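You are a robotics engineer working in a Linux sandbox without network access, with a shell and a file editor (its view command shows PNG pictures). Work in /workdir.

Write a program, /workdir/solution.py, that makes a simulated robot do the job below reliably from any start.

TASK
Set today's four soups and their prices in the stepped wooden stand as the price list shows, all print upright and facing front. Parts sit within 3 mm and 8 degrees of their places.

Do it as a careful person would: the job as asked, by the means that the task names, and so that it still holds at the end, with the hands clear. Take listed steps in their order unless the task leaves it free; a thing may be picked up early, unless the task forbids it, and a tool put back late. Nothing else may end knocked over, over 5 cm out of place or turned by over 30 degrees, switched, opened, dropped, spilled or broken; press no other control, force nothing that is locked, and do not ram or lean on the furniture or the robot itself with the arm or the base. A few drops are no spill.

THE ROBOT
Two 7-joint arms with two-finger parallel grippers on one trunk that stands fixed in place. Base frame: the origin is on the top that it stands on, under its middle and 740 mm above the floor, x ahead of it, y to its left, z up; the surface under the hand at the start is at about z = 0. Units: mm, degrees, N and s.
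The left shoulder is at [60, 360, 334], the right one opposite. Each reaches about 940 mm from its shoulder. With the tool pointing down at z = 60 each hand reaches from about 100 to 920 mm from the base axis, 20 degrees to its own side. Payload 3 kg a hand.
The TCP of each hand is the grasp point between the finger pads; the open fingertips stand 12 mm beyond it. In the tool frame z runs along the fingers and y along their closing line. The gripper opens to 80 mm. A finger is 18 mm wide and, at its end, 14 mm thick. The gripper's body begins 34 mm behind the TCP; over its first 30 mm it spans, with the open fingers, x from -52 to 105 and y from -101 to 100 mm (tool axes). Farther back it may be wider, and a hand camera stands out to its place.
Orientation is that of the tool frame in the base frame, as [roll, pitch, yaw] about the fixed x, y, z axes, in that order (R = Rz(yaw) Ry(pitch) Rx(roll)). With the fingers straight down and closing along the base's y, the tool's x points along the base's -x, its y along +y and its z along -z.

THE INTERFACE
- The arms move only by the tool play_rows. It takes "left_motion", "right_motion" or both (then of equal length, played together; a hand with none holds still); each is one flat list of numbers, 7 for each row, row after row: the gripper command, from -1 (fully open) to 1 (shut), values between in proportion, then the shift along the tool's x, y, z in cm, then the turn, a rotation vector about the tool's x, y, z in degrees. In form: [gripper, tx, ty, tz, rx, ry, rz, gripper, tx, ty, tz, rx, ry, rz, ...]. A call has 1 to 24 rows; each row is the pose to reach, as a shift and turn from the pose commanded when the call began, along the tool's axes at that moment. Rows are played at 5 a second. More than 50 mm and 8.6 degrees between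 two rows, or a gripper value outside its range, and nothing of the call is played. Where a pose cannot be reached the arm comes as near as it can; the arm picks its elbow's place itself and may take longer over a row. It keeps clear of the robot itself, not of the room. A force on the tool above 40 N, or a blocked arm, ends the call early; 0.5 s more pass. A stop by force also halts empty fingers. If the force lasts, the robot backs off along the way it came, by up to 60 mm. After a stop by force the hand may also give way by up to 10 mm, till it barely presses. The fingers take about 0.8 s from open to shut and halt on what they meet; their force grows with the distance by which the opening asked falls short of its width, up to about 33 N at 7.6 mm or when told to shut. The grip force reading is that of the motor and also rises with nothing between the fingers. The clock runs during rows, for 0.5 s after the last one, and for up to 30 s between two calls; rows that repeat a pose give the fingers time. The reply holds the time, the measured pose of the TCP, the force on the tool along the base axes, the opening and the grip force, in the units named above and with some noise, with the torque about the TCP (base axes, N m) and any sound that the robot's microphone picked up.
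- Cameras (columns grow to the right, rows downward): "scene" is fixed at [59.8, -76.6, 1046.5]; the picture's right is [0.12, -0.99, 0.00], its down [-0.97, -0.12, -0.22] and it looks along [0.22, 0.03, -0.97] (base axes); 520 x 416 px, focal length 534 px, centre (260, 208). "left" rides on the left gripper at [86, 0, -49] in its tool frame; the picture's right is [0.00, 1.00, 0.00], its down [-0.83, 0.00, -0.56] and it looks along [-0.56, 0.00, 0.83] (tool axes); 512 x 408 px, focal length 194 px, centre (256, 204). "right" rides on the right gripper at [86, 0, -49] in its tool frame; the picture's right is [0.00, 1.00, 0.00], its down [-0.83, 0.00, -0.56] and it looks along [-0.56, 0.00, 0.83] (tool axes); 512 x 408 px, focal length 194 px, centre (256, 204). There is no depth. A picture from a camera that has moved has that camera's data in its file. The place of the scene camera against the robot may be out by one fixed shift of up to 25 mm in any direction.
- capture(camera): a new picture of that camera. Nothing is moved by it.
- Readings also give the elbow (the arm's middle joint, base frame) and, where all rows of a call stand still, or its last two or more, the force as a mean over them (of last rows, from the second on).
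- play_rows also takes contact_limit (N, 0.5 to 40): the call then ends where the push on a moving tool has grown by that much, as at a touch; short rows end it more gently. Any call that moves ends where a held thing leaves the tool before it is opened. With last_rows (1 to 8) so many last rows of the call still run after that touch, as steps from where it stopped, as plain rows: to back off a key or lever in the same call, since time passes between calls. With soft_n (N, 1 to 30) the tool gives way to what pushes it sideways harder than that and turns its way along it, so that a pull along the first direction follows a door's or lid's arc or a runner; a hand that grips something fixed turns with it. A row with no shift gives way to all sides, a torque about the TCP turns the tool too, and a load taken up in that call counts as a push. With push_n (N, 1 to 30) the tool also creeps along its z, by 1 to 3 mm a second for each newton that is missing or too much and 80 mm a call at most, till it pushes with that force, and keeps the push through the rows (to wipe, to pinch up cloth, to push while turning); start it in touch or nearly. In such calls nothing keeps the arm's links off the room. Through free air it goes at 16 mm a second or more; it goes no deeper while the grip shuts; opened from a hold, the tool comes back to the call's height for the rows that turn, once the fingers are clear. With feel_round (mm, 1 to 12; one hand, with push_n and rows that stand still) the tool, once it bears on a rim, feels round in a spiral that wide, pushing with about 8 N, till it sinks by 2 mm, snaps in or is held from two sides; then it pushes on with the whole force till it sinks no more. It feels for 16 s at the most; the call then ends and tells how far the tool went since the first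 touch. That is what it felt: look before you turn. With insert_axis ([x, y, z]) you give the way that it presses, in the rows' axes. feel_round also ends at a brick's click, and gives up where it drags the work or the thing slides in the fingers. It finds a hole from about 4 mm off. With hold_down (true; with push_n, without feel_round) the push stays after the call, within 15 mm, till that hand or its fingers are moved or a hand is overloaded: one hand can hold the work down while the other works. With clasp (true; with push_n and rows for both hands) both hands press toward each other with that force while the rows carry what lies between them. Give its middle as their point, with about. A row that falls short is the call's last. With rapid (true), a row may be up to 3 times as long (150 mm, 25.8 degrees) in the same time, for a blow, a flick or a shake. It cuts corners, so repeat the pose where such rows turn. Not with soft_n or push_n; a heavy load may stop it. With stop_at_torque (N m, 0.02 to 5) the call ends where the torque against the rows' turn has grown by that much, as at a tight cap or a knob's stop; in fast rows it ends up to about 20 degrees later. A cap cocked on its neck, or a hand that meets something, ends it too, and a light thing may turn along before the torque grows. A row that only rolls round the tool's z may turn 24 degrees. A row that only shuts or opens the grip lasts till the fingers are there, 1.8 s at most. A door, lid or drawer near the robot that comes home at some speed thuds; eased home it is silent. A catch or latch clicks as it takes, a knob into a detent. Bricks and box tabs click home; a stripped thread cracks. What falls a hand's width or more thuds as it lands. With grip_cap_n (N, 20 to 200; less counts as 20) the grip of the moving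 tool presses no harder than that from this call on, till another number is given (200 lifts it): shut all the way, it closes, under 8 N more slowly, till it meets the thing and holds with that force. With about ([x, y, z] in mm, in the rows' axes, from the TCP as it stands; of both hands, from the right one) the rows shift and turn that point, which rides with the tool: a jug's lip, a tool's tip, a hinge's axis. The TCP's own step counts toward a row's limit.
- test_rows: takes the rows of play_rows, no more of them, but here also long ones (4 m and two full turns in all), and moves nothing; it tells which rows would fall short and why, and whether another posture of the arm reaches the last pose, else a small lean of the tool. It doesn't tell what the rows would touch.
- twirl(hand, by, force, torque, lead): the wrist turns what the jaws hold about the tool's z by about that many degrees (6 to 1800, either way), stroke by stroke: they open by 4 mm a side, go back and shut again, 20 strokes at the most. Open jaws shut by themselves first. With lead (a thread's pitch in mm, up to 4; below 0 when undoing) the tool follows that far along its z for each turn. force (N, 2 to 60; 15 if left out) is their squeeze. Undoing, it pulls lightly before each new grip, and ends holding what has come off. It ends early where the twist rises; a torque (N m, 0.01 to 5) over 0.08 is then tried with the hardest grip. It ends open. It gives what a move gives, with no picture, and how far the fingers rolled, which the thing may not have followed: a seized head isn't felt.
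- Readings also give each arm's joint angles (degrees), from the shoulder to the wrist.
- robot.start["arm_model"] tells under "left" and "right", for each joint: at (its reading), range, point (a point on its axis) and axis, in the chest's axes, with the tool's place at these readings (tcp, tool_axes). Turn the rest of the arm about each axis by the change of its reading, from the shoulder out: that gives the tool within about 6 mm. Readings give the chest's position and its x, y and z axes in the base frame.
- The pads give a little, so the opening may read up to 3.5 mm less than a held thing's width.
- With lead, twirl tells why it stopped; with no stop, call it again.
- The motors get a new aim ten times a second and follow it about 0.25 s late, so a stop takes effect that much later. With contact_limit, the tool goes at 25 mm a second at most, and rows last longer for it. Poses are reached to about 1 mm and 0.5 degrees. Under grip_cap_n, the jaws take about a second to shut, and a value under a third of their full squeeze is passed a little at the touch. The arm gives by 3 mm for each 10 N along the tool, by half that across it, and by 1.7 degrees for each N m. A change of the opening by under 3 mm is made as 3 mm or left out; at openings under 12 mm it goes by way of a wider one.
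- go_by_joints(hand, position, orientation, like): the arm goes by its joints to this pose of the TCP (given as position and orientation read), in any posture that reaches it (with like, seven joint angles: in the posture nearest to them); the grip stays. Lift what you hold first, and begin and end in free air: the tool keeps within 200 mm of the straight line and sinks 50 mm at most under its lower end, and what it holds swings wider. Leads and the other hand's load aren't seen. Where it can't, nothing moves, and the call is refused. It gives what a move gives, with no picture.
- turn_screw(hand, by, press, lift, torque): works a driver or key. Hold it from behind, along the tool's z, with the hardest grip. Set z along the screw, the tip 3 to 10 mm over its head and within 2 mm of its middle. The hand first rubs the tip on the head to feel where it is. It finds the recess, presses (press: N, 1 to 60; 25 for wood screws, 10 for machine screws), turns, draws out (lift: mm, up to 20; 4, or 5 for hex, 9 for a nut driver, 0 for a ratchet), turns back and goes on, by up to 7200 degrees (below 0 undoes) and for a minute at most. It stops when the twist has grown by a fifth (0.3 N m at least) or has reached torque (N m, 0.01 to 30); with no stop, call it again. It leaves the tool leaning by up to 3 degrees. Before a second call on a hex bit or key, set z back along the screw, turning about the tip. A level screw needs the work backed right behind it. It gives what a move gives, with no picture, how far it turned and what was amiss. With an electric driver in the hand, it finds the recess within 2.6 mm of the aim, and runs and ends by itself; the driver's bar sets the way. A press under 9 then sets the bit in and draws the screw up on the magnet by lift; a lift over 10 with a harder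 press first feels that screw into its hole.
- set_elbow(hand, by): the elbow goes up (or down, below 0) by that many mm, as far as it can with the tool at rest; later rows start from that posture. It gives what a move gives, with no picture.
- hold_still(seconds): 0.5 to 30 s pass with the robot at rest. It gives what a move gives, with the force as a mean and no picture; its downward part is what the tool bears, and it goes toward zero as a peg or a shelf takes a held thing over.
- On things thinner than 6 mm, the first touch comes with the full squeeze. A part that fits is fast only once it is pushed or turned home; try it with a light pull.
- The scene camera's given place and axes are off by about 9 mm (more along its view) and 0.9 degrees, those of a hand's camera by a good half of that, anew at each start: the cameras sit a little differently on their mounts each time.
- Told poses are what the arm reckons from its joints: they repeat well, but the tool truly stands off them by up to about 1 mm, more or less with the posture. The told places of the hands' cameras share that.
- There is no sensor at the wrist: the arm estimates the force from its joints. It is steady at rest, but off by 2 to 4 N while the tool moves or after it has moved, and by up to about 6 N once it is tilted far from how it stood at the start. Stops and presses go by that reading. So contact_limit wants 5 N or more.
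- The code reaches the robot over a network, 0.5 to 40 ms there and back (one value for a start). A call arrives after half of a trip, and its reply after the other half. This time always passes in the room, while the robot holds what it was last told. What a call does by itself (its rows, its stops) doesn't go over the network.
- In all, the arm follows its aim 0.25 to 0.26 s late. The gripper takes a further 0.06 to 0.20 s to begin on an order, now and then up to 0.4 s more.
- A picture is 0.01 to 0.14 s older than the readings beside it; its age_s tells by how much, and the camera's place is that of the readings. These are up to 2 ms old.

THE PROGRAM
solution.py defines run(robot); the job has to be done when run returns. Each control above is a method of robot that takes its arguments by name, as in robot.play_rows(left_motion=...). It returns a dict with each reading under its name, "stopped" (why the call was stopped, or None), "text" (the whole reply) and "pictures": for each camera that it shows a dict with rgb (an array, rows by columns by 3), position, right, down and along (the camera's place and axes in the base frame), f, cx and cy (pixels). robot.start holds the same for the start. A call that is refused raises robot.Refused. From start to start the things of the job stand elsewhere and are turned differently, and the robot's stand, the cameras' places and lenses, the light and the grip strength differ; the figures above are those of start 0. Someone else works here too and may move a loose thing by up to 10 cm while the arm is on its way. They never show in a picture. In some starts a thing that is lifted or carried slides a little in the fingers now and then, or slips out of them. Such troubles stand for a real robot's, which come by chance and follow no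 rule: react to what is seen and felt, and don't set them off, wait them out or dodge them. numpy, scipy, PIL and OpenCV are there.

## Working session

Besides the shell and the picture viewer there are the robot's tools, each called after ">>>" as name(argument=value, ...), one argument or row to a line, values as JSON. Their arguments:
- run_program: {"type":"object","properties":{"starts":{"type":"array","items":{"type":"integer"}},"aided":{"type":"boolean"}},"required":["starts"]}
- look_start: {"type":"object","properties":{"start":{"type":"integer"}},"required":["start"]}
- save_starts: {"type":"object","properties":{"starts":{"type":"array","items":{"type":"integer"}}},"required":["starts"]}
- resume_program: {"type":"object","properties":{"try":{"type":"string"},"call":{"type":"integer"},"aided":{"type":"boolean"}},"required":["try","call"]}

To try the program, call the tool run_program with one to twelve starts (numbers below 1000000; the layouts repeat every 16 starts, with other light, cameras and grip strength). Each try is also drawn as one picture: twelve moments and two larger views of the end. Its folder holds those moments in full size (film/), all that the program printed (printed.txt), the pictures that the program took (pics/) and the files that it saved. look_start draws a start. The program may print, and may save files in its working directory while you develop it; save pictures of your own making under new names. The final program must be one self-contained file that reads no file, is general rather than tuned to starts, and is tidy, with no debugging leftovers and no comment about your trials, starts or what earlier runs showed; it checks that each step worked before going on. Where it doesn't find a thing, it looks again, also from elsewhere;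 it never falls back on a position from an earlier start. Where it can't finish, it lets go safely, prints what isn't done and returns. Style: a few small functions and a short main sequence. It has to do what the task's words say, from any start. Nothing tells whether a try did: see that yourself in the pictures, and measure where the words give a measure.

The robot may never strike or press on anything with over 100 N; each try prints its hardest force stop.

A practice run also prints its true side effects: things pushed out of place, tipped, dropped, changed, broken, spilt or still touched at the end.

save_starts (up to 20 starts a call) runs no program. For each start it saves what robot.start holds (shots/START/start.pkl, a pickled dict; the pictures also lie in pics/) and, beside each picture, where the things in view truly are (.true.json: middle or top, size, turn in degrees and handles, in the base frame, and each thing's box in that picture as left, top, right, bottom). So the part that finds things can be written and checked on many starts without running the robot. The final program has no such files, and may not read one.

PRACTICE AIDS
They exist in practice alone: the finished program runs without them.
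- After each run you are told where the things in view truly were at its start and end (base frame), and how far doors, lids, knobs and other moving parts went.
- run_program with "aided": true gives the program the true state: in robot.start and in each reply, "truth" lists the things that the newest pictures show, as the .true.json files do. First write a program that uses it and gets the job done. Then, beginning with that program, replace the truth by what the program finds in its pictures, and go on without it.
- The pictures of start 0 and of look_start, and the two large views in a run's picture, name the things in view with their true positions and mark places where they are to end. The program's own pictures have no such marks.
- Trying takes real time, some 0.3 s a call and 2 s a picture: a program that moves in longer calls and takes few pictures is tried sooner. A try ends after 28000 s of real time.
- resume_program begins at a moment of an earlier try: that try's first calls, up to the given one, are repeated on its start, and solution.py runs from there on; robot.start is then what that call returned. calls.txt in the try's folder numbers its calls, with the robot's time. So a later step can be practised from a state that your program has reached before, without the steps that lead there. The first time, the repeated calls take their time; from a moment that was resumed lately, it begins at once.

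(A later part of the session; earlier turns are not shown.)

View /workdir/dev/a.png

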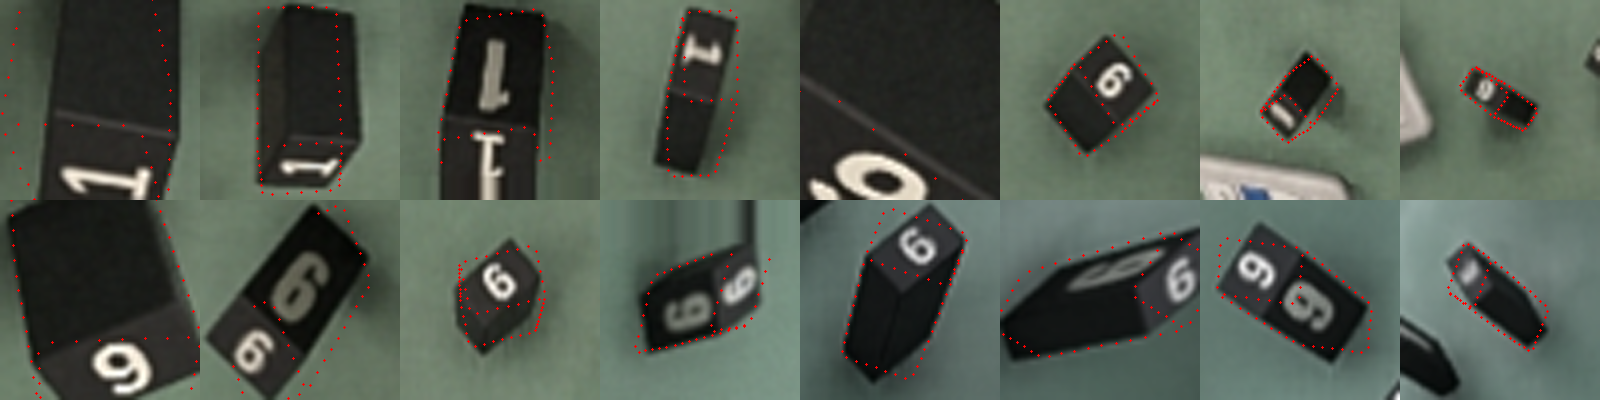

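```bash
cd /workdir && ls && wc -l src/*.py dev/*.py && cat src/a_geo.py src/b_arm.py
```

```text
dev
old
pics
runs
shots
solution.py
src
start0
  101 src/a_geo.py
  136 src/b_arm.py
  223 src/c_see.py
  106 src/d_stand.py
  131 src/e_parts.py
   74 src/f_world.py
  198 src/g_rig.py
  114 src/h_survey.py
   39 dev/base.py
   38 dev/collect.py
   20 dev/hook_survey.py
   35 dev/kin.py
   51 dev/ld.py
  206 dev/m.py
   13 dev/mont.py
   23 dev/t1.py
   10 dev/t10.py
   14 dev/t11.py
   14 dev/t12.py
   12 dev/t13.py
   37 dev/t14.py
   12 dev/t15.py
    5 dev/t16.py
    5 dev/t17.py
   16 dev/t18.py
   16 dev/t19.py
   52 dev/t2.py
   21 dev/t3.py
    5 dev/t4.py
    6 dev/t5.py
   15 dev/t6.py
    7 dev/t7.py
   23 dev/t8.py
   19 dev/t9.py
   24 dev/v.py
 1821 total
"""Sets the day's soups and prices in the stepped stand as the price list shows.

Lengths are in mm, angles in degrees, poses are 4 x 4 matrices in the base frame.
The frame of a part has x along its print, -y out of its front and z out of its top.
"""
import itertools
from types import SimpleNamespace

import cv2
import numpy as np
from PIL import Image, ImageDraw, ImageFont
from scipy import ndimage
from scipy.spatial.transform import Rotation


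class Trouble(Exception):
    """A step did not work out."""


class NoWay(Trouble):
    """An arm cannot get somewhere; nothing was touched."""


# ------------------------------------------------------------------ geometry

def turn(axis, degrees):
    """Poses turned about the coordinate axis 0, 1 or 2."""
    a = np.radians(np.asarray(degrees, float))
    i, j = (axis + 1) % 3, (axis + 2) % 3
    t = np.tile(np.eye(4), a.shape + (1, 1))
    t[..., i, i] = t[..., j, j] = np.cos(a)
    t[..., j, i], t[..., i, j] = np.sin(a), -np.sin(a)
    return t


def shift(x=0.0, y=0.0, z=0.0):
    t = np.eye(4)
    t[:3, 3] = x, y, z
    return t


def pose(position, axes):
    t = shift(*position)
    t[:3, :3] = axes
    return t


def twist(v):
    """The pose for a shift v[:3] and a rotation vector v[3:]."""
    return pose(v[:3], Rotation.from_rotvec(v[3:], degrees=True).as_matrix())


def between(a, b):
    """The shift and rotation vector that lead from pose a to pose b, in the axes of a."""
    t = inverse(a) @ b
    return np.r_[t[:3, 3], Rotation.from_matrix(t[:3, :3]).as_rotvec(degrees=True)]


def apply(t, points):
    return np.asarray(points, float) @ t[..., :3, :3].swapaxes(-1, -2) + (t[:3, 3] if t.ndim == 2 else t[..., None, :3, 3])


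def unit(v):
    return v / np.maximum(norm(v, axis=-1, keepdims=True), 1e-9)


def box(x, y, z, frame=np.eye(4)):
    """A box, as its middle's pose and its half sizes, from its three ranges in a frame."""
    ranges = np.array([x, y, z], float)
    return frame @ shift(*ranges.mean(1)), np.ptp(ranges, axis=1) / 2


def stack(boxes):
    return np.array([b[0] for b in boxes]), np.array([b[1] for b in boxes])


def point_gaps(points, poses, halves):
    """Signed distances from points (..., n, 3) to boxes (..., m): shape (..., n, m)."""
    offset = points[..., None, :, :] - poses[..., :, None, :3, 3]
    out = np.abs(offset @ poses[..., :3, :3]) - halves[:, None]
    return (norm(np.maximum(out, 0), axis=-1) + np.minimum(out.max(-1), 0)).swapaxes(-1, -2)


def box_gaps(poses, halves, obstacles, far=30.0):
    """For each set of moving boxes (n, k) the least gap of each box to the obstacles, up to far."""
    where, size = obstacles
    gaps = np.full(poses.shape[:2], far)
    rough = point_gaps(poses[..., :3, 3], where, size) - norm(halves, axis=1)[:, None]
    n, k, m = np.nonzero(rough < far)
    a, b = poses[n, k, :3, :3].swapaxes(1, 2), where[m, :3, :3].swapaxes(1, 2)
    crossed = np.cross(a[:, :, None], b[:, None]).reshape(-1, 9, 3)
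    crossed = np.where(norm(crossed, axis=2, keepdims=True) > 1e-3, unit(crossed), a[:, :1])
    axes = np.concatenate([a, b, crossed], 1)
    apart = np.abs(axes @ (poses[n, k, :3, 3] - where[m, :3, 3])[..., None])
    apart -= np.abs(axes @ a.swapaxes(1, 2)) @ halves[k, :, None] + np.abs(axes @ b.swapaxes(1, 2)) @ size[m, :, None]
    np.minimum.at(gaps, (n, k), apart.max(1)[:, 0])
    return gaps


inverse, norm = np.linalg.inv, np.linalg.norm


# ------------------------------------------------------------------ the robot's body

JOINT_AXES = 2, 1, 2, 1, 2, 1, 2
UPPER_ARM, FOREARM, WRIST = np.array([82.5, 0, 316]), np.array([-82.5, 0, 384]), np.array([-88.0, 0, 207])
LINK_BALLS = np.array([  # joint, middle, radius
    (0, 0, -62, 0, 64), (0, 0, 62, 0, 64), (2, 0, 0, 100, 64), (2, 0, 0, 170, 62), (2, 0, 0, 235, 62),
    (2, 45, 35, 285, 60), (3, 0, 52, 0, 60), (3, 0, -52, 0, 60), (3, -50, -30, 40, 60), (3, -82, 0, 100, 60),
    (3, -82, 0, 160, 60), (4, 0, 35, -170, 52), (4, 0, 72, -120, 40), (4, 0, 80, -65, 42), (4, 0, 70, 0, 56),
    (4, 0, 5, 0, 56), (5, -88, 0, -30, 52), (5, -88, 0, 20, 52), (6, 0, 0, 65, 50)], float)
UPPER_BALLS, FORE_BALLS, WRIST_BALLS = slice(0, 5), slice(9, 14), slice(14, None)
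FOOT_BALLS = np.array([(0, 0, -325, 77), (0, 0, -270, 73), (0, 0, -205, 66), (0, 0, -140, 62), (0, 0, -75, 68)], float)
MAST_BALLS = np.array([(-0.205 * (z - 100), 0, z, 24) for z in range(120, 850, 30)]
                      + [(-130, 0, z, 110) for z in (940, 1040)], float)
MAST_BOXES = [box((-115, 74), (-30, 30), (80, 114)), box((-38, 38), (-38, 38), (0, 90))] \
    + [box((-51, 51), (-28, 28), (0, 52), turn(2, a)) for a in (0, 60, 120)]
TIP = 12.0
FINGERS, HAND_BOXES = 4, 10  # how many boxes stand for the fingers, and for the whole hand


def hand_boxes(opening):
    """The gripper and its camera in the tool frame."""
    inner = opening / 2
    tips = [box((-9, 9), (s * inner, s * (inner + 14)), (-12, TIP)) for s in (-1, 1)]
    roots = [box((-11, 11), (s * (inner + 4), s * (inner + 27)), (-36, -12)) for s in (-1, 1)]
    return tips + roots + [box((-22, 22), (-102, 102), (-60, -34)), box((-31, 31), (-102, 102), (-125, -55)),
                           box((-54, -25), (-24, 24), (-90, -45)), box((25, 70), (-10, 10), (-104, -68)),
                           box((64, 110), (-17, 17), (-90, -44)), box((-60, 60), (-90, 90), (-165, -115))]


def told_tool(reading, name):
    axes = Rotation.from_euler("xyz", reading[name + "_orientation"], degrees=True).as_matrix()
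    return pose(reading[name + "_position"], axes)


def told_camera(shot):
    axes = np.array([shot["right"], shot["down"], shot["along"]], float).T
    return pose(shot["position"], Rotation.from_matrix(axes).as_matrix())


class Arm:
    """Kinematics of one arm, and the state of its hand."""

    def __init__(self, name, start):
        model = start["arm_model"][name]
        mirror = np.sign(model["axis"][0][2])
        self.name = name
        self.shoulder = np.add(model["point"][0], start["chest position"])
        self.signs = np.array([mirror, 1] * 3 + [mirror])
        self.low, self.high = np.array(model["range"]).T
        self.rest = np.array([0, -5, 0, 55, 0, 85, 0.0])
        self.foot_balls = FOOT_BALLS + np.r_[self.shoulder, 0]
        foot = shift(*self.shoulder[:2])
        self.foot_boxes = [box((-160, 20), (-104, 104), (0, 20), foot), box((-150, 5), (-82, 82), (0, 115), foot)]
        shot = start["pictures"][name]
        self.mount = inverse(told_tool(start, name)) @ told_camera(shot)
        self.focal, self.mount_error, self.red_gain = shot["f"], np.eye(4), None
        self.opening, self.command, self.load = 80.0, -1.0, None
        self.lookouts, self.lookout_tools = self.downward_postures()

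    def hand(self):
        """The boxes around the hand and what it holds, in the tool frame."""
        return hand_boxes(self.opening) + ([(self.load.in_hand, self.load.half)] if self.load else [])

    def frames(self, q):
        """The poses after each joint and of the tool, for postures (n, 7): shape (n, 8, 4, 4)."""
        steps = self.shoulder, (0, 0, 0), (0, 0, 0), UPPER_ARM, FOREARM, (0, 0, 0), (WRIST[0], 0, 0)
        out = [np.eye(4)]
        for step, axis, angle in zip(steps, JOINT_AXES, (np.atleast_2d(q) * self.signs).T):
            out.append(out[-1] @ shift(*step) @ turn(axis, angle))
        return np.stack(out[1:] + [out[-1] @ shift(z=WRIST[2])], 1)

    def tool(self, q):
        return self.frames(q)[0, -1]

    def balls(self, frames):
        links = frames[:, LINK_BALLS[:, 0].astype(int)]
        return (links[..., :3, :3] @ LINK_BALLS[:, 1:4, None])[..., 0] + links[..., :3, 3]

    def slack(self, q):
        return np.minimum(q - self.low, self.high - q)

    def postures(self, tool, step=4.0):
        """All postures that give this tool pose, sampled along the last joint."""
        q7 = np.repeat(np.arange(self.low[6], self.high[6], step) * self.signs[6], 2)
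        r6 = (tool @ turn(2, -q7))[:, :3, :3]
        wrist = tool[:3, 3] - r6 @ WRIST - self.shoulder
        a, b = norm(UPPER_ARM), norm(FOREARM)
        bend = np.arctan2(*UPPER_ARM[::2]) - np.arctan2(*FOREARM[::2])
        with np.errstate(invalid="ignore"):
            q4 = np.degrees(bend + np.arccos(((wrist ** 2).sum(1) - a * a - b * b) / (2 * a * b)))
            in4, in6 = turn(1, -q4)[:, :3, :3] @ UPPER_ARM + FOREARM, (wrist[:, None] @ r6)[:, 0]
            q5 = np.degrees(np.arcsin(-in6[:, 1] / in4[:, 0]))
            q5[1::2] = 180 - q5[1::2]
            q6 = np.degrees(np.arctan2(in4[:, 0] * np.cos(np.radians(q5)), in4[:, 2]) - np.arctan2(in6[:, 0], in6[:, 2]))
            r3 = r6 @ (turn(1, -q6) @ turn(2, -q5) @ turn(1, -q4))[:, :3, :3]
            q1, q2, q3 = np.degrees([np.arctan2(r3[:, 1, 2], r3[:, 0, 2]), np.arccos(r3[:, 2, 2]),
                                     np.arctan2(r3[:, 2, 1], -r3[:, 2, 0])])
            q = np.r_[np.c_[q1, q2, q3, q4, q5, q6, q7], np.c_[q1 + 180, -q2, q3 + 180, q4, q5, q6, q7]] * self.signs
            q = (q - self.low) % 360 + self.low
            return q[self.slack(q).min(1) > 0]

    def follow(self, q, tool):
        """The postures through which a straight move of the tool leads, or None where it can't."""
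        begin = self.tool(q)
        way = between(begin, tool)
        path = [np.array(q, float)]
        for part in np.linspace(0, 1, 3 + int(max(norm(way[:3]) / 25, norm(way[3:]) / 8)))[1:]:
            goal, q = begin @ twist(way * part), path[-1]
            for _ in range(3):
                frames = self.frames(q)[0]
                axes = frames[np.arange(7), :3, JOINT_AXES] * self.signs[:, None]
                jacobian = np.c_[np.radians(np.cross(axes, frames[7, :3, 3] - frames[:7, :3, 3])), axes].T
                error = (between(frames[7], goal).reshape(2, 3) @ frames[7, :3, :3].T).ravel()
                q = q + jacobian.T @ np.linalg.solve(jacobian @ jacobian.T + 1e-3 * np.eye(6), error)
            if self.slack(q).min() < 1 or np.abs(error).max() > 0.5 or np.abs(q - path[-1]).max() > 30:
                return None
            path.append(q)

    def strain(self, q):
        """How awkward postures are."""
        near_end = (np.maximum(18 - self.slack(q), 0) ** 2).sum(-1) / 4
        return near_end + np.abs(q) @ [0.15, 0.15, 0.25, 0, 0.35, 0, 0] + 2 * np.maximum(60 - q[..., 3], 0)


    def downward_postures(self):
        """Many postures with the hand over the table, to choose viewpoints from, and their tool poses."""
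        random = np.random.default_rng(0)
        q = random.uniform([-140, -55, -35, 35, -45, -45, -195], [140, 75, 35, 168, 45, 45, 105], (300000, 7))
        q[:, 5] += 180 - q[:, 1] - q[:, 3]
        q = q[self.slack(q).min(1) > 5]
        tools = np.concatenate([self.frames(some)[:, -1] for some in np.array_split(q, 20)])
        x, y, z = tools[:, :3, 3].T
        keep = (x > -80) & (x < 640) & (np.abs(y) < 680) & (z > 85) & (z < 520) & (random.uniform(size=len(q)) < (200 / z) ** 2)
        return q[keep], tools[keep]
```

```bash
cd /workdir && cat src/c_see.py src/d_stand.py
```

```text
# ------------------------------------------------------------------ seeing

TABLE_GREEN = 0.085  # the table's greenness once the colour cast is taken out
CELL, CHART_CORNER, CHART_SIZE = 2.0, np.array([-100.0, -800]), (450, 800)
CELLS = np.stack(np.meshgrid(*map(np.arange, CHART_SIZE)), -1) * CELL + CHART_CORNER


def greenness(red, green):
    return (green - red) / (green + red + 30)


def red_gain(red, green):
    """The factor on red that takes the colour cast out of a picture that mostly shows the table."""
    hue = greenness(red, green)
    table = np.abs(hue - np.percentile(hue[(hue > 0.04) & (hue < 0.16)], 70)) < 0.02
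    red, green = np.median(red[table]), np.median(green[table])
    return float((green - TABLE_GREEN * (green + 30)) / (red * (1 + TABLE_GREEN)))


def blur(image, sigma):
    return cv2.GaussianBlur(np.asarray(image, np.float32), (0, 0), sigma)


class View:
    """A picture of a hand camera; balls are the parts of the robot that may stand in it."""

    def __init__(self, shot, arm, tool, balls):
        self.told, self.arm, self.balls = told_camera(shot), arm, balls
        self.hand = [(tool @ where, half + 2) for where, half in hand_boxes(arm.opening)[:FINGERS + 2]]
        self.focal, self.centre = shot["f"], np.array([shot["cx"], shot["cy"]]) - 0.5
        self.size = np.array(shot["rgb"].shape[1::-1])
        red, green, blue = cv2.split(blur(shot["rgb"], 0.5))
        arm.red_gain = arm.red_gain or red_gain(red, green)
        self.green = greenness(red * arm.red_gain, green) / TABLE_GREEN
        self.grey = (red + green + blue) / 3
        self.grey /= self.grey.mean()
        plain = np.abs(self.green - 1.1) < 0.4
        self.shade = self.grey * (blur(plain, 9) + 1e-3) / (blur(self.grey * plain, 9) + 1e-3)
        self.table = np.min([self.green, 1.5 * self.shade - 0.3, 2 - 15 * greenness(green, blue)], 0)
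        self.table[self.doubtful() | (blur(self.green > 1.9, 2) > 0.03)] = 0

    @property
    def camera(self):
        return self.told @ self.arm.mount_error

    def project(self, points, camera=None):
        local = apply(inverse(self.camera if camera is None else camera), points)
        return self.centre + self.focal * local[..., :2] / np.maximum(local[..., 2:], 1e-3)

    def sample(self, image, pixels):
        return ndimage.map_coordinates(image, [pixels[..., 1], pixels[..., 0]], order=1)

    def sees(self, points, boxes=()):
        """Which points lie in the picture and are hidden neither by the robot nor by these boxes."""
        pixels = self.project(points)
        seen = ((pixels > 3) & (pixels < self.size - 4)).all(-1)
        seen[seen] = ~hidden(self.camera[:3, 3], points[seen], self.hand + list(boxes), self.balls)
        return seen

    def sharpness(self, corners, boxes):
        """How finely the picture shows these rectangles; 0 for those that are partly hidden."""
        sharp = sharpness(self.camera[None], self.focal, corners, self.size[1] / 2)[0]
        return sharp * self.sees(probes(corners), boxes).all(1)

    def doubtful(self):
        """The pixels that may show the robot, or show the table too coarsely."""
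        pixels, eye = np.stack(np.meshgrid(*[np.arange(2, size, 4) for size in self.size]), -1), self.camera[:3, 3]
        ends = apply(self.camera, 650 * np.dstack([(pixels - self.centre) / self.focal, np.ones(pixels.shape[:2])]))
        hand, body = (hidden(eye, ends.reshape(-1, 3), *screens).reshape(pixels.shape[:2])
                      for screens in ((self.hand,), (MAST_BOXES, self.balls)))
        mask = cv2.dilate(np.uint8(hand), np.ones((7, 7))) | body | (ends[..., 2] > 0) | (unit(ends - eye)[..., 2] > -0.4)
        return cv2.resize(mask, self.size.tolist(), interpolation=cv2.INTER_NEAREST) > 0

    def flattened(self, image, plane, corner, step, size):
        """An image as it appears on the x-y plane of a pose, in a grid from a corner on."""
        lens = np.array([[self.focal, 0, self.centre[0]], [0, self.focal, self.centre[1]], [0, 0, 1]])
        grid = np.array([[step, 0, corner[0]], [0, step, corner[1]], [0, 0, 0], [0, 0, 1]])
        return cv2.warpPerspective(image, lens @ (inverse(self.camera) @ plane)[:3] @ grid, size,
                                   flags=cv2.INTER_LINEAR | cv2.WARP_INVERSE_MAP)

    def chart(self, image, height):
        return self.flattened(np.float32(image), shift(z=height), CHART_CORNER, CELL, CHART_SIZE)

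    def patch(self, face, half):
        """The grey picture of a rectangle, at two pixels a millimetre."""
        return self.flattened(self.grey, face, 0.25 - np.array(half), 0.5, (int(4 * half[0]), int(4 * half[1])))


def hidden(eye, points, boxes, balls=()):
    """Which points are hidden from the eye by boxes or balls."""
    rays, (poses, halves) = points - eye, stack(boxes)
    begin, along = (eye - poses[:, None, :3, 3]) @ poses[:, :3, :3], rays @ poses[:, :3, :3] + 1e-9
    a, b = (-halves[:, None] - begin) / along, (halves[:, None] - begin) / along
    enter, leave = np.minimum(a, b).max(2), np.maximum(a, b).min(2)
    blocked = ((enter < leave) & (enter > 0) & (enter < 1 - 1.5 / norm(rays, axis=1))).any(0)
    if len(balls):
        ahead = unit(rays) @ (balls[:, :3] - eye).T
        aside = ((balls[:, :3] - eye) ** 2).sum(1) - ahead ** 2
        blocked |= ((aside < balls[:, 3] ** 2) & (ahead > 0) & (ahead < norm(rays, axis=1)[:, None])).any(1)
    return blocked


def find_rectangles(chart, half, yaw_step, least):
    """Yields the level poses at which a rectangle is filled in a chart while its rim is not, best first."""
    reach = int((norm(half) + 8) / CELL)
    spots = (np.stack(np.meshgrid(*[np.arange(-reach, reach + 1)] * 2), -1) * CELL)
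    scores, yaws = np.zeros(chart.shape, np.float32), np.zeros(chart.shape)
    for yaw in np.arange(0, 180, yaw_step):
        out = (np.abs(spots @ turn(2, yaw)[:2, :2]) - half).max(-1)
        inside, rim = out < -1, (out > 1.5) & (out < 8)
        score = cv2.filter2D(chart, -1, inside / inside.sum() - rim / rim.sum(), borderType=cv2.BORDER_CONSTANT)
        yaws[score > scores], scores = yaw, np.maximum(score, scores)
    while scores.max() > least:
        best = np.unravel_index(scores.argmax(), scores.shape)
        found = shift(*CELLS[best]) @ turn(2, yaws[best])
        yield found, scores[best]
        scores[covered([(found, np.array(half))], 7)] = 0


def covered(boxes, margin):
    """The cells of a chart under these boxes."""
    mask = np.zeros(CHART_SIZE[::-1], np.uint8)
    for where, half in boxes:
        half = np.r_[half + margin, 0][:3]
        corners = apply(where, half * list(itertools.product((-1, 1), repeat=3)))[:, :2]
        cv2.fillConvexPoly(mask, cv2.convexHull(np.int32((corners - CHART_CORNER) / CELL + 0.5)), 1)
    return mask > 0


def outline(corners, spacing, inset=2.0):
    """Points along a line of corners, each with its direction: shape (n, 2, 3)."""
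    corners, out = np.array(corners, float), []
    for a, b in zip(corners[:-1], corners[1:]):
        length = norm(b - a)
        out += [(a + unit(b - a) * s, unit(b - a)) for s in np.linspace(inset, length - inset, 1 + int(length / spacing))]
    return np.array(out)


def rectangle(x, y, z, spacing):
    """The outline of a level rectangle, anticlockwise seen from above."""
    return outline([(x[i], y[j], z) for i, j in ((0, 0), (1, 0), (1, 1), (0, 1), (0, 0))], spacing)


def find_edges(view, image, edges, reach, least):
    """Search across model edges for a rise of the image to their left; gives pixels, normals and which were found."""
    pixels = view.project(edges[:, 0])
    along = unit(view.project(edges[:, 0] + 0.5 * edges[:, 1]) - pixels)
    normals = np.c_[along[:, 1], -along[:, 0]]
    steps = np.arange(-reach - 1, reach + 1.01, 0.5)
    lines = pixels[:, None] + steps[:, None] * normals[:, None]
    profile = np.mean([view.sample(image, lines + s * along[:, None]) for s in (-1, 0, 1)], 0)
    rise, steps = (profile[:, 2:] - profile[:, :-2]), steps[1:-1]
    peaks = (rise[:, 1:-1] >= rise[:, :-2]) & (rise[:, 1:-1] > rise[:, 2:]) & (rise[:, 1:-1] > least)
    best = 1 + (peaks * np.sqrt(np.abs(rise[:, 1:-1])) * np.exp(-(steps[1:-1] / reach) ** 2)).argmax(1)
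    a, b, c = (rise[np.arange(len(best)), best + k] for k in (-1, 0, 1))
    offset = steps[best] + 0.25 * np.clip((a - c) / np.minimum(a - 2 * b + c, -1e-9), -1, 1)
    return pixels + offset[:, None] * normals, normals, peaks.any(1)


def fit(where, spread, views, model, reaches, arms=()):
    """Fit a pose, and the camera mounts of these arms, to the edges in the views.

    spread tells how far each of the pose's six freedoms may be off. model(view, pose) lists the visible edges
    as (image, edges in the thing's frame, least rise). Gives the pose and the share of edges that agree with it.
    """
    spread = np.r_[np.maximum(spread, 1e-4), np.tile([5, 5, 5, 0.6, 0.6, 0.6], len(arms))]
    x = np.r_[np.zeros(6), *[between(np.eye(4), arm.mount_error) for arm in arms]]

    def misses(x, matches):
        mounts = {arm: twist(x[6 * i + 6:6 * i + 12]) for i, arm in enumerate(arms)}
        placed = where @ twist(x[:6])
        return np.concatenate([((view.project(apply(placed, points), view.told @ mounts.get(view.arm, view.arm.mount_error))
                                 - pixels) * normals).sum(1) for view, points, pixels, normals in matches])

    for reach in reaches:
        placed, matches, count = where @ twist(x[:6]), [], 0
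        for view in views:
            for image, edges, least in model(view, placed):
                if len(edges):
                    moved = np.stack([apply(placed, edges[:, 0]), edges[:, 1] @ placed[:3, :3].T], 1)
                    pixels, normals, found = find_edges(view, image, moved, reach, least)
                    matches.append((view, edges[found, 0], pixels[found], normals[found]))
                    count += len(edges)
        if sum(len(match[1]) for match in matches) < 6:
            return placed, 0.0
        miss = misses(x, matches)
        slopes = np.array([(misses(x + 0.01 * e, matches) - miss) / 0.01 for e in np.eye(len(x))]).T
        step = np.zeros(len(x))
        for scale in np.geomspace(reach, max(reach / 5, 0.4), 6):
            weights = 1 / (1 + ((miss + slopes @ step) / scale) ** 2) ** 2
            step = -np.linalg.solve(slopes.T * weights @ slopes + np.diag(spread ** -2),
                                    slopes.T * weights @ miss + x / spread ** 2)
        x += step
        for i, arm in enumerate(arms):
            arm.mount_error = twist(x[6 * i + 6:6 * i + 12])
    return where @ twist(x[:6]), (np.abs(miss + slopes @ step) < 1).sum() / count


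def rectangles(frames, half):
    """The corners of rectangles in the x-y planes of these poses."""
    return apply(frames, np.array([(-1, -1, 0), (1, -1, 0), (1, 1, 0), (-1, 1, 0)]) * np.r_[half, 0])


def probes(corners):
    """Points spread over rectangles (m, 4, 3)."""
    return np.concatenate([corners, (corners + np.roll(corners, 1, 1)) / 2, corners.mean(1, keepdims=True)], 1)


def sharpness(cameras, focal, corners, lowest):
    """Pixels a millimetre, in their worst direction, on rectangles (m, 4, 3) for cameras (n, 4, 4).

    It is 0 for those that face away, leave the picture or reach below the row lowest, counted from its middle.
    """
    local = (corners.reshape(-1, 3) - cameras[:, None, :3, 3]) @ cameras[:, :3, :3]
    pixels = (focal * local[..., :2] / np.maximum(local[..., 2:], 1e-3)).reshape(len(cameras), -1, 4, 2)
    inside = ((pixels > (-243, -191)) & (pixels < (243, lowest))).all((2, 3))
    u, v = [(pixels[:, :, a] + pixels[:, :, 2] - pixels[:, :, 0] - pixels[:, :, b])
            / (2 * norm(corners[:, a] - corners[:, 0], axis=1)[:, None]) for a, b in ((1, 3), (3, 1))]
    area = u[..., 1] * v[..., 0] - u[..., 0] * v[..., 1]
    total = (u ** 2 + v ** 2).sum(-1) / 2 + 1e-9
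    return inside * np.maximum(area, 0) / np.sqrt(total + np.sqrt(np.maximum(total ** 2 - area ** 2, 0)))


# ------------------------------------------------------------------ the stand and the price list

BLOCK, BAR = np.array([12.0, 8, 18]), np.array([62.5, 8, 18])  # half sizes
STAND_HALF, POCKET_DEPTH = np.array([151.0, 100]), 10.0
STEP_FRONTS, STEP_TOPS = np.array([-100.0, -50, 0, 50]), np.array([22.0, 42, 62, 82])
POCKET_X, POCKET_Y = (-78.6, 25.0, 55.0, 97.9, 127.9), STEP_FRONTS + 17.1
STEP_EDGES = np.concatenate([rectangle((-151.5, 151.5), (y - 0.4, y + 50.4), z, 8) for y, z in zip(STEP_FRONTS, STEP_TOPS)])
POCKET_EDGES = np.concatenate([rectangle((x - half, x + half), (y + 8.75, y - 8.75), z, 7)
                               for y, z in zip(POCKET_Y, STEP_TOPS) for x, half in zip(POCKET_X, [63] + [12.5] * 4)])
LIST_LEAN = 60.0  # the list's frame lies in its plane, at the table, with y up the sheet
LINE_Y, FIELD_X = (55.6, 106.7, 157.8, 209.0), (-103.7, 32.7, 71.8, 128.6, 168.0)
LINE_EDGES = np.concatenate([rectangle((-198.5, 198.5), (y - 24, y + 24), 0, 12) for y in LINE_Y])
HEADING_EDGES = rectangle((-198.5, 198.5), (257, 300), 0, 12)


def stand_boxes(stand):
    return [box((-STAND_HALF[0], STAND_HALF[0]), (y, STAND_HALF[1]), (0, z), stand) for y, z in zip(STEP_FRONTS, STEP_TOPS)]


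def stand_model(things=(), pockets=True):
    """The stand's edges for fit(): its outline against the table and the pockets' rims."""
    def model(view, stand):
        steps, eye = stand_boxes(stand), view.camera[:3, 3]
        screens = steps + list(things) + MAST_BOXES
        beside = apply(stand, STEP_EDGES[:, 0] + 3 * np.cross(STEP_EDGES[:, 1], [0, 0, 1]))
        behind = eye + (beside - eye) * eye[2] / (eye[2] - beside[:, 2:])
        free = view.sees(apply(stand, STEP_EDGES[:, 0]), screens) & ~hidden(eye, behind, steps)
        rims = view.sees(apply(stand, POCKET_EDGES[:, 0]), screens) & pockets
        return [(-view.green, STEP_EDGES[free], 0.25), (view.grey, POCKET_EDGES[rims], 0.03)]
    return model


def find_stand(views, bare):
    """The pose of the stand, from where the views show wood and never the bare table."""
    wood = sum(view.chart(view.green < -0.8, 20) for view in views)
    wood /= sum(view.chart(view.grey > 0, 20) for view in views) + 1e-3
    for rough, _ in find_rectangles(np.minimum(2 * wood, 1 - bare), STAND_HALF, 4, 0.3):
        fits = [fit(rough @ turn(2, flip), [20, 20, 0, 0, 0, 5], views, stand_model(pockets=False), [10, 7, 5, 3])[0]
                for flip in (0, 180)]
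        return max((fit(where, [5, 5, 0, 0, 0, 2], views, stand_model(), [3, 2]) for where in fits), key=lambda f: f[1])[0]


def list_model(view, board):
    """The list's edges for fit(): those of its orange lines and of its green heading."""
    return [(image, edges[view.sees(apply(board, edges[:, 0]))], 0.3)
            for image, edges in ((-view.green, LINE_EDGES), (view.green, HEADING_EDGES))]


def find_list(views):
    """The rough pose of the price list, from the colours of its heading, its lines and its margins."""
    places = np.array([shift(x, y) for x in range(380, 640, 8) for y in range(-350, 350, 10)])
    boards = (places[:, None] @ turn(2, np.arange(-110, -69, 4)) @ turn(0, LIST_LEAN)).reshape(-1, 4, 4)
    marks = [(2, 20, [(x, 278, 0) for x in (-190, -165, -140, 140, 165, 190)]),
             (-20, -0.8, [(x, y + 10, 0) for x in (-192, -14, 10, 100, 191) for y in LINE_Y]),
             (-0.7, 0.6, [(x, y, 0) for x in (-170, -100, -35, 72, 168) for y in LINE_Y[::3] + (20, 245)])]
    scores = sum(np.prod([view.sample(blur((view.green > low) & (view.green < high), 2), view.project(apply(boards, spots))).mean(1)
                          for low, high, spots in marks], 0) for view in views)
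    return boards[scores.argmax()] if scores.max() > 0.03 else None


def read_list(view, board):
    """The print that belongs in each pocket, by step and place; an orange field stays empty."""
    wanted = {}
    for (step, y), (place, x) in itertools.product(enumerate(LINE_Y), enumerate(FIELD_X)):
        field, half = board @ shift(x, y), (13, 17.5) if place else (80, 17.5)
        if np.median(view.flattened(view.green, field, -np.array(half), half[1] / 4, (6, 9))) > -0.7:
            wanted[step, place] = glyph(ink(view.patch(field, half)))
    return wanted


def is_name(patch):
    return patch.shape[1] > 2 * patch.shape[0]


def ink(patch):
    """How much each pixel stands out of its row: dark for a name, bright for a digit."""
    ground = cv2.morphologyEx(patch, cv2.MORPH_CLOSE if is_name(patch) else cv2.MORPH_OPEN, np.ones((1, 61)))
    return np.abs(patch - ground) / (ground if is_name(patch) else patch.max() + 0.15)


def glyph(inked):
    """Print cut out by its own middle and spread, so that prints of any size can be compared."""
    inked = np.clip(inked / np.percentile(inked, 98), 0, 1)
    moments = cv2.moments(np.float32(np.clip(3 * inked - 1.2, 0, 1)) + 1e-6)
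    middle = np.array([moments["m10"], moments["m01"]]) / moments["m00"]
    spread = np.sqrt(np.array([moments["mu20"], moments["mu02"]]) / moments["m00"])
    size, steps = ((160, 24), spread / (40, 5.5)) if is_name(inked) else ((24, 32), spread[[1, 1]] / 7.5)
    cut = np.c_[np.diag(steps), middle - steps * (np.array(size) - 1) / 2]
    return cv2.warpAffine(np.float32(inked), cut, size, flags=cv2.INTER_LINEAR | cv2.WARP_INVERSE_MAP)


def likeness(a, b):
    """The correlation of two prints, once they are laid over each other and made equally sharp."""
    if a.shape != b.shape:
        return 0.0
    warp = np.eye(2, 3, dtype=np.float32)
    try:
        warp = cv2.findTransformECC(a, b, warp, cv2.MOTION_AFFINE, (cv2.TERM_CRITERIA_COUNT, 8, 0), None, 5)[1]
    except cv2.error:
        pass
    if np.abs(warp[:, :2] - np.eye(2)).max() < 0.2:
        b = cv2.warpAffine(b, warp, a.shape[::-1], flags=cv2.INTER_LINEAR | cv2.WARP_INVERSE_MAP)
    return max(np.corrcoef(blur(a, one).ravel(), blur(b, other).ravel())[0, 1]
               for one, other in ((0.5, 0.5), (1, 0.5), (1.5, 0.5), (0.5, 1), (0.5, 1.5)))
```

```bash
cd /workdir && cat src/e_parts.py src/f_world.py
```

```text
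# ------------------------------------------------------------------ the bars and blocks

FRONT, BACK, TOP, BOTTOM = range(4)
FACE_TURNS = np.array([turn(0, 90), turn(2, 180) @ turn(0, 90), turn(0, 0), turn(0, 180),
                       turn(2, 90) @ turn(0, 90), turn(2, -90) @ turn(0, 90)])
TELLING, LEGIBLE = 0.45, 0.9  # pixels a millimetre that tell print from none, and one print from another
UPRIGHT, FLAT, ON_END = turn(0, 0), turn(0, -90), turn(1, 90)


class Part:
    """A name bar or a number block."""

    def __init__(self, half, where):
        self.half, self.pose, self.bar = half, where, half[0] > 30
        self.sizes = np.abs(half @ FACE_TURNS[:, :3, :3]).round(3)
        self.faces = np.array([face @ shift(z=size[2]) for face, size in zip(FACE_TURNS, self.sizes)])
        self.edges = [outline(rectangles(face, size[:2])[[0, 1, 2, 3, 0]], 4) for face, size in zip(self.faces, self.sizes)]
        self.print, self.sharp = None, np.zeros(4)

    @property
    def box(self):
        return self.pose, self.half

    def label(self, face):
        """The pose and half sizes of the field on a face that may bear print."""
        return self.pose @ self.faces[face], self.sizes[face, :2] - (8 if self.bar else 2.5, 2)

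    def model(self, screens):
        """The part's edges for fit(): its outline, and the rim of the face that the light falls on."""
        def model(view, where):
            eye, lit, found = apply(inverse(where), view.camera[:3, 3]), (FACE_TURNS[:, :3, 2] @ where[2, :3]).argmax(), []
            for face, edges in enumerate(self.edges):
                if apply(inverse(self.faces[face]), eye)[2] > 0:
                    outward = np.cross(edges[:, 1], FACE_TURNS[face, :3, 2])
                    crease = ((eye - edges[:, 0]) * outward).sum(1) > 0
                    bright = (crease | self.bar) & (face == lit)
                    seen = view.sees(apply(where, edges[:, 0]), screens)
                    found += [(edges[seen & bright], edges[seen & ~bright & ~crease])]
            if not found:
                return []
            rim, outer = map(np.concatenate, zip(*found))
            return [(view.grey, rim, 0.03), (-np.abs(view.green), outer, 0.1) if self.bar else (-view.grey, outer, 0.06)]
        return model

    def has_its_colour(self, views, screens):
        """Whether these views show black where a block should be, or cream where a bar should be."""
        points, colours = apply(self.pose, np.array(list(itertools.product((-0.6, 0, 0.6), repeat=3))) * self.half), []
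        for view in views:
            pixels = view.project(points[view.sees(points, screens)])
            colours += zip(view.sample(view.green, pixels), view.sample(view.shade, pixels))
        green, shade = np.transpose(colours or [(1, 1)])
        return -0.5 < np.median(green) < 0.65 and (np.median(shade) > 0.6 if self.bar else np.percentile(shade, 20) < 0.65)

    def settle(self, views, screens, reaches=(4, 3, 2)):
        """Fit the pose of a part that rests on the table; gives the share of its edges that agree."""
        level = np.abs(self.pose[2, :3])
        self.pose, share = fit(self.pose, np.r_[6 * (1 - level), 15 * level], views, self.model(screens), reaches)
        return share

    def refit(self, views, screens):
        """Fit the pose anew in the clearest views; until the part is read, it may also turn out to lie otherwise."""
        if self.settle(clearest(views, self.pose[:3, 3], screens), screens) < 0.85 and self.sharp[FRONT] < LEGIBLE:
            level = self.pose[:3, np.abs(self.pose[2, :3]).argmin() if not self.bar else 0]
            other, _ = best_part(shift(*self.pose[:2, 3]) @ turn(2, np.degrees(np.arctan2(level[1], level[0]))), self.half, views, screens)
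            if not coincide(self, other):
                self.pose, self.sharp, self.print = other.pose, other.sharp, None

    def study(self, views, screens):
        """Turn the part's frame so that its front and top are the printed faces, and keep the print of its front."""
        def best_look(face):
            sharp = [view.sharpness(rectangles(*self.label(face))[None], screens)[0] for view in views]
            return max(sharp), views[np.argmax(sharp)]

        for pair, flip in (((TOP, BOTTOM), turn(1, 180)), ((FRONT, BACK), turn(2, 180))):
            (sharp, view), face = max(((best_look(face), face) for face in pair), key=lambda look: look[0][0])
            if sharp > max(TELLING, self.sharp[pair[1]]):
                self.sharp[pair[1]] = sharp
                if (np.percentile(ink(view.patch(*self.label(face))), 93) > (0.14 if self.bar else 0.3)) != (face == pair[0]):
                    self.pose, self.sharp[FRONT] = self.pose @ flip, 0
        sharp, view = best_look(FRONT)
        if self.sharp[BACK] and sharp > max(TELLING, self.sharp[FRONT]):
            alone = Part(self.half, self.pose)
            alone.settle([view], screens, (2, 2))
            self.sharp[FRONT], self.print = sharp, glyph(ink(view.patch(*alone.label(FRONT))))

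    def unread(self):
        """The faces that still have to be looked at, each with how finely it was seen."""
        faces = ([FRONT] if self.sharp[BACK] else [FRONT, BACK]) + ([] if self.sharp[BOTTOM] else [TOP, BOTTOM])
        return [(rectangles(*self.label(face)), self.sharp[face]) for face in faces if self.sharp[face] < LEGIBLE]


def resting(spot, half, attitude):
    """The pose of a part that rests in this attitude on a level spot."""
    return spot @ shift(z=np.abs(attitude[2, :3]) @ half) @ attitude


def clearest(views, point, screens, count=4):
    """The nearest views that show a point."""
    showing = [view for view in views if view.sees(point[None], screens)[0]]
    return sorted(showing, key=lambda view: apply(inverse(view.camera), point)[2])[:count]


def best_part(spot, half, views, screens):
    """The part on a spot that fits the views best, with the share of its edges that agree."""
    views, fits = clearest(views, spot[:3, 3] + [0, 0, 16], screens), []
    for attitude, yaw in itertools.product((UPRIGHT, FLAT, ON_END), (0, 90)):
        if half is BLOCK or (yaw == 0 and attitude is not ON_END):
            part = Part(half, resting(spot @ turn(2, yaw), half, attitude))
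            fits.append((part, part.settle(views, screens)))
    return max(fits, key=lambda pair: pair[1])


def bare_chart(views, heights):
    """How surely each cell is bare, because some view saw the table through it at one of these heights."""
    return np.clip(2 * np.max([view.chart(view.table, z) for view in views for z in heights], 0) - 0.8, 0, 1)


def find_parts(views, screens):
    """The parts that explain the small things on the table."""
    parts, disc = [], cv2.getStructuringElement(cv2.MORPH_ELLIPSE, (27, 27))
    for half, heights, footprint in ((BAR, (3, 18, 33), (63, 9)), (BAR, (3, 13), (63, 19)),
                                     (BLOCK, (3, 18, 33), (13, 9)), (BLOCK, (3, 13), (17, 11))):
        small = cv2.morphologyEx(1 - bare_chart(views, heights), cv2.MORPH_TOPHAT, disc)
        small[covered([part.box for part in parts], 10)] = 0
        for spot, _ in find_rectangles(small, footprint, 4 if half is BAR else 15, 0.45):
            part, share = best_part(spot, half, views, screens + [other.box for other in parts])
            if share > 0.55 and part.has_its_colour(clearest(views, part.pose[:3, 3], screens), screens):
                parts.append(part)
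    return parts


# ------------------------------------------------------------------ what is known of the room

FAR = 1500.0
PROP_HEIGHT, STAND_HEIGHT = 60.0, STEP_TOPS[-1] - POCKET_DEPTH + 2 * BLOCK[2]


def slab(height):
    return box((-FAR, FAR), (-FAR, FAR), (-FAR, height))


def walls(far, right, left):
    """The table, the walls at its far and left edges, and the neighbour's things to its right."""
    return [slab(0), box((far, FAR), (-FAR, FAR), (0, FAR)), box((-FAR, FAR), (left, FAR), (0, FAR)),
            box((-FAR, FAR), (-FAR, right - 90), (0, 330))]


def list_box(board):
    return box((-214, 214), (0, 314), (-170, 0), board)


class World:
    """The things found so far, and the pictures since anything was last found to have moved."""

    def __init__(self):
        self.stand = self.board = self.edges = None
        self.wanted, self.placed, self.parts, self.clutter, self.views = {}, {}, [], [], []

    def pocket(self, place):
        """The pose of a part that sits in a pocket."""
        step, column = place
        return self.stand @ shift(POCKET_X[column], POCKET_Y[step], STEP_TOPS[step] - POCKET_DEPTH + BLOCK[2])

    def contents(self, without=None):
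        """The loose and the placed parts, as boxes."""
        return [part.box for part in self.parts if part is not without] \
            + [(self.pocket(place), part.half) for place, part in self.placed.items() if part is not without]

    def screens(self, without=None):
        """The boxes that can block a view."""
        return MAST_BOXES + self.contents(without) + (stand_boxes(self.stand) + [list_box(self.board)] if self.edges else [])

    def obstacles(self, without=None):
        return walls(*self.edges) + self.screens(without) + self.clutter

    def hazards(self):
        """What a quick move stays out of: also the space into which someone may have moved things."""
        if not self.edges:
            return walls(680, -560, 530) + MAST_BOXES + [slab(250), box((400, FAR), (-FAR, FAR), (0, 290))]
        near_stand = box(*np.outer(STAND_HALF + 100, (-1, 1)), (0, STAND_HEIGHT), self.stand)
        return walls(*self.edges) + MAST_BOXES + [slab(PROP_HEIGHT), near_stand, list_box(self.board)]

    def measure_table(self):
        bare = cv2.morphologyEx(np.uint8(bare_chart(self.views, [0]) > 0.5), cv2.MORPH_OPEN, np.ones((9, 9)))
        pieces, _ = ndimage.label(bare)
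        x, y = CELLS[(pieces > 0) & (np.bincount(pieces.ravel())[pieces] > 10000)].T
        self.edges = np.percentile(x, 99.9), *np.percentile(y, [0.05, 99.95])

    def unexplained(self, arms):
        """The cells of the table that are neither bare nor under something known."""
        far, right, left = self.edges
        cells = (bare_chart(self.views, (3, 13)) < 0.5) & ~covered(self.screens(), 6)
        for arm in arms:
            cells &= ~covered(arm.foot_boxes, 6) & (norm(CELLS - arm.shoulder[:2], axis=2) > FOOT_BALLS[0, 3] + 6)
        cells &= covered([box((-50, far), (right, left), (0, 1))], -8)
        return cv2.morphologyEx(np.uint8(cells), cv2.MORPH_OPEN, np.ones((4, 4))) > 0


def tiles(cells, size):
    """For each square of a grid that holds some of these cells, the least and the greatest of them."""
    spots = CELLS[cells]
    _, tile = np.unique(spots // size, axis=0, return_inverse=True)
    return [(spots[tile == i].min(0) - 1, spots[tile == i].max(0) + 1) for i in np.unique(tile)]
```

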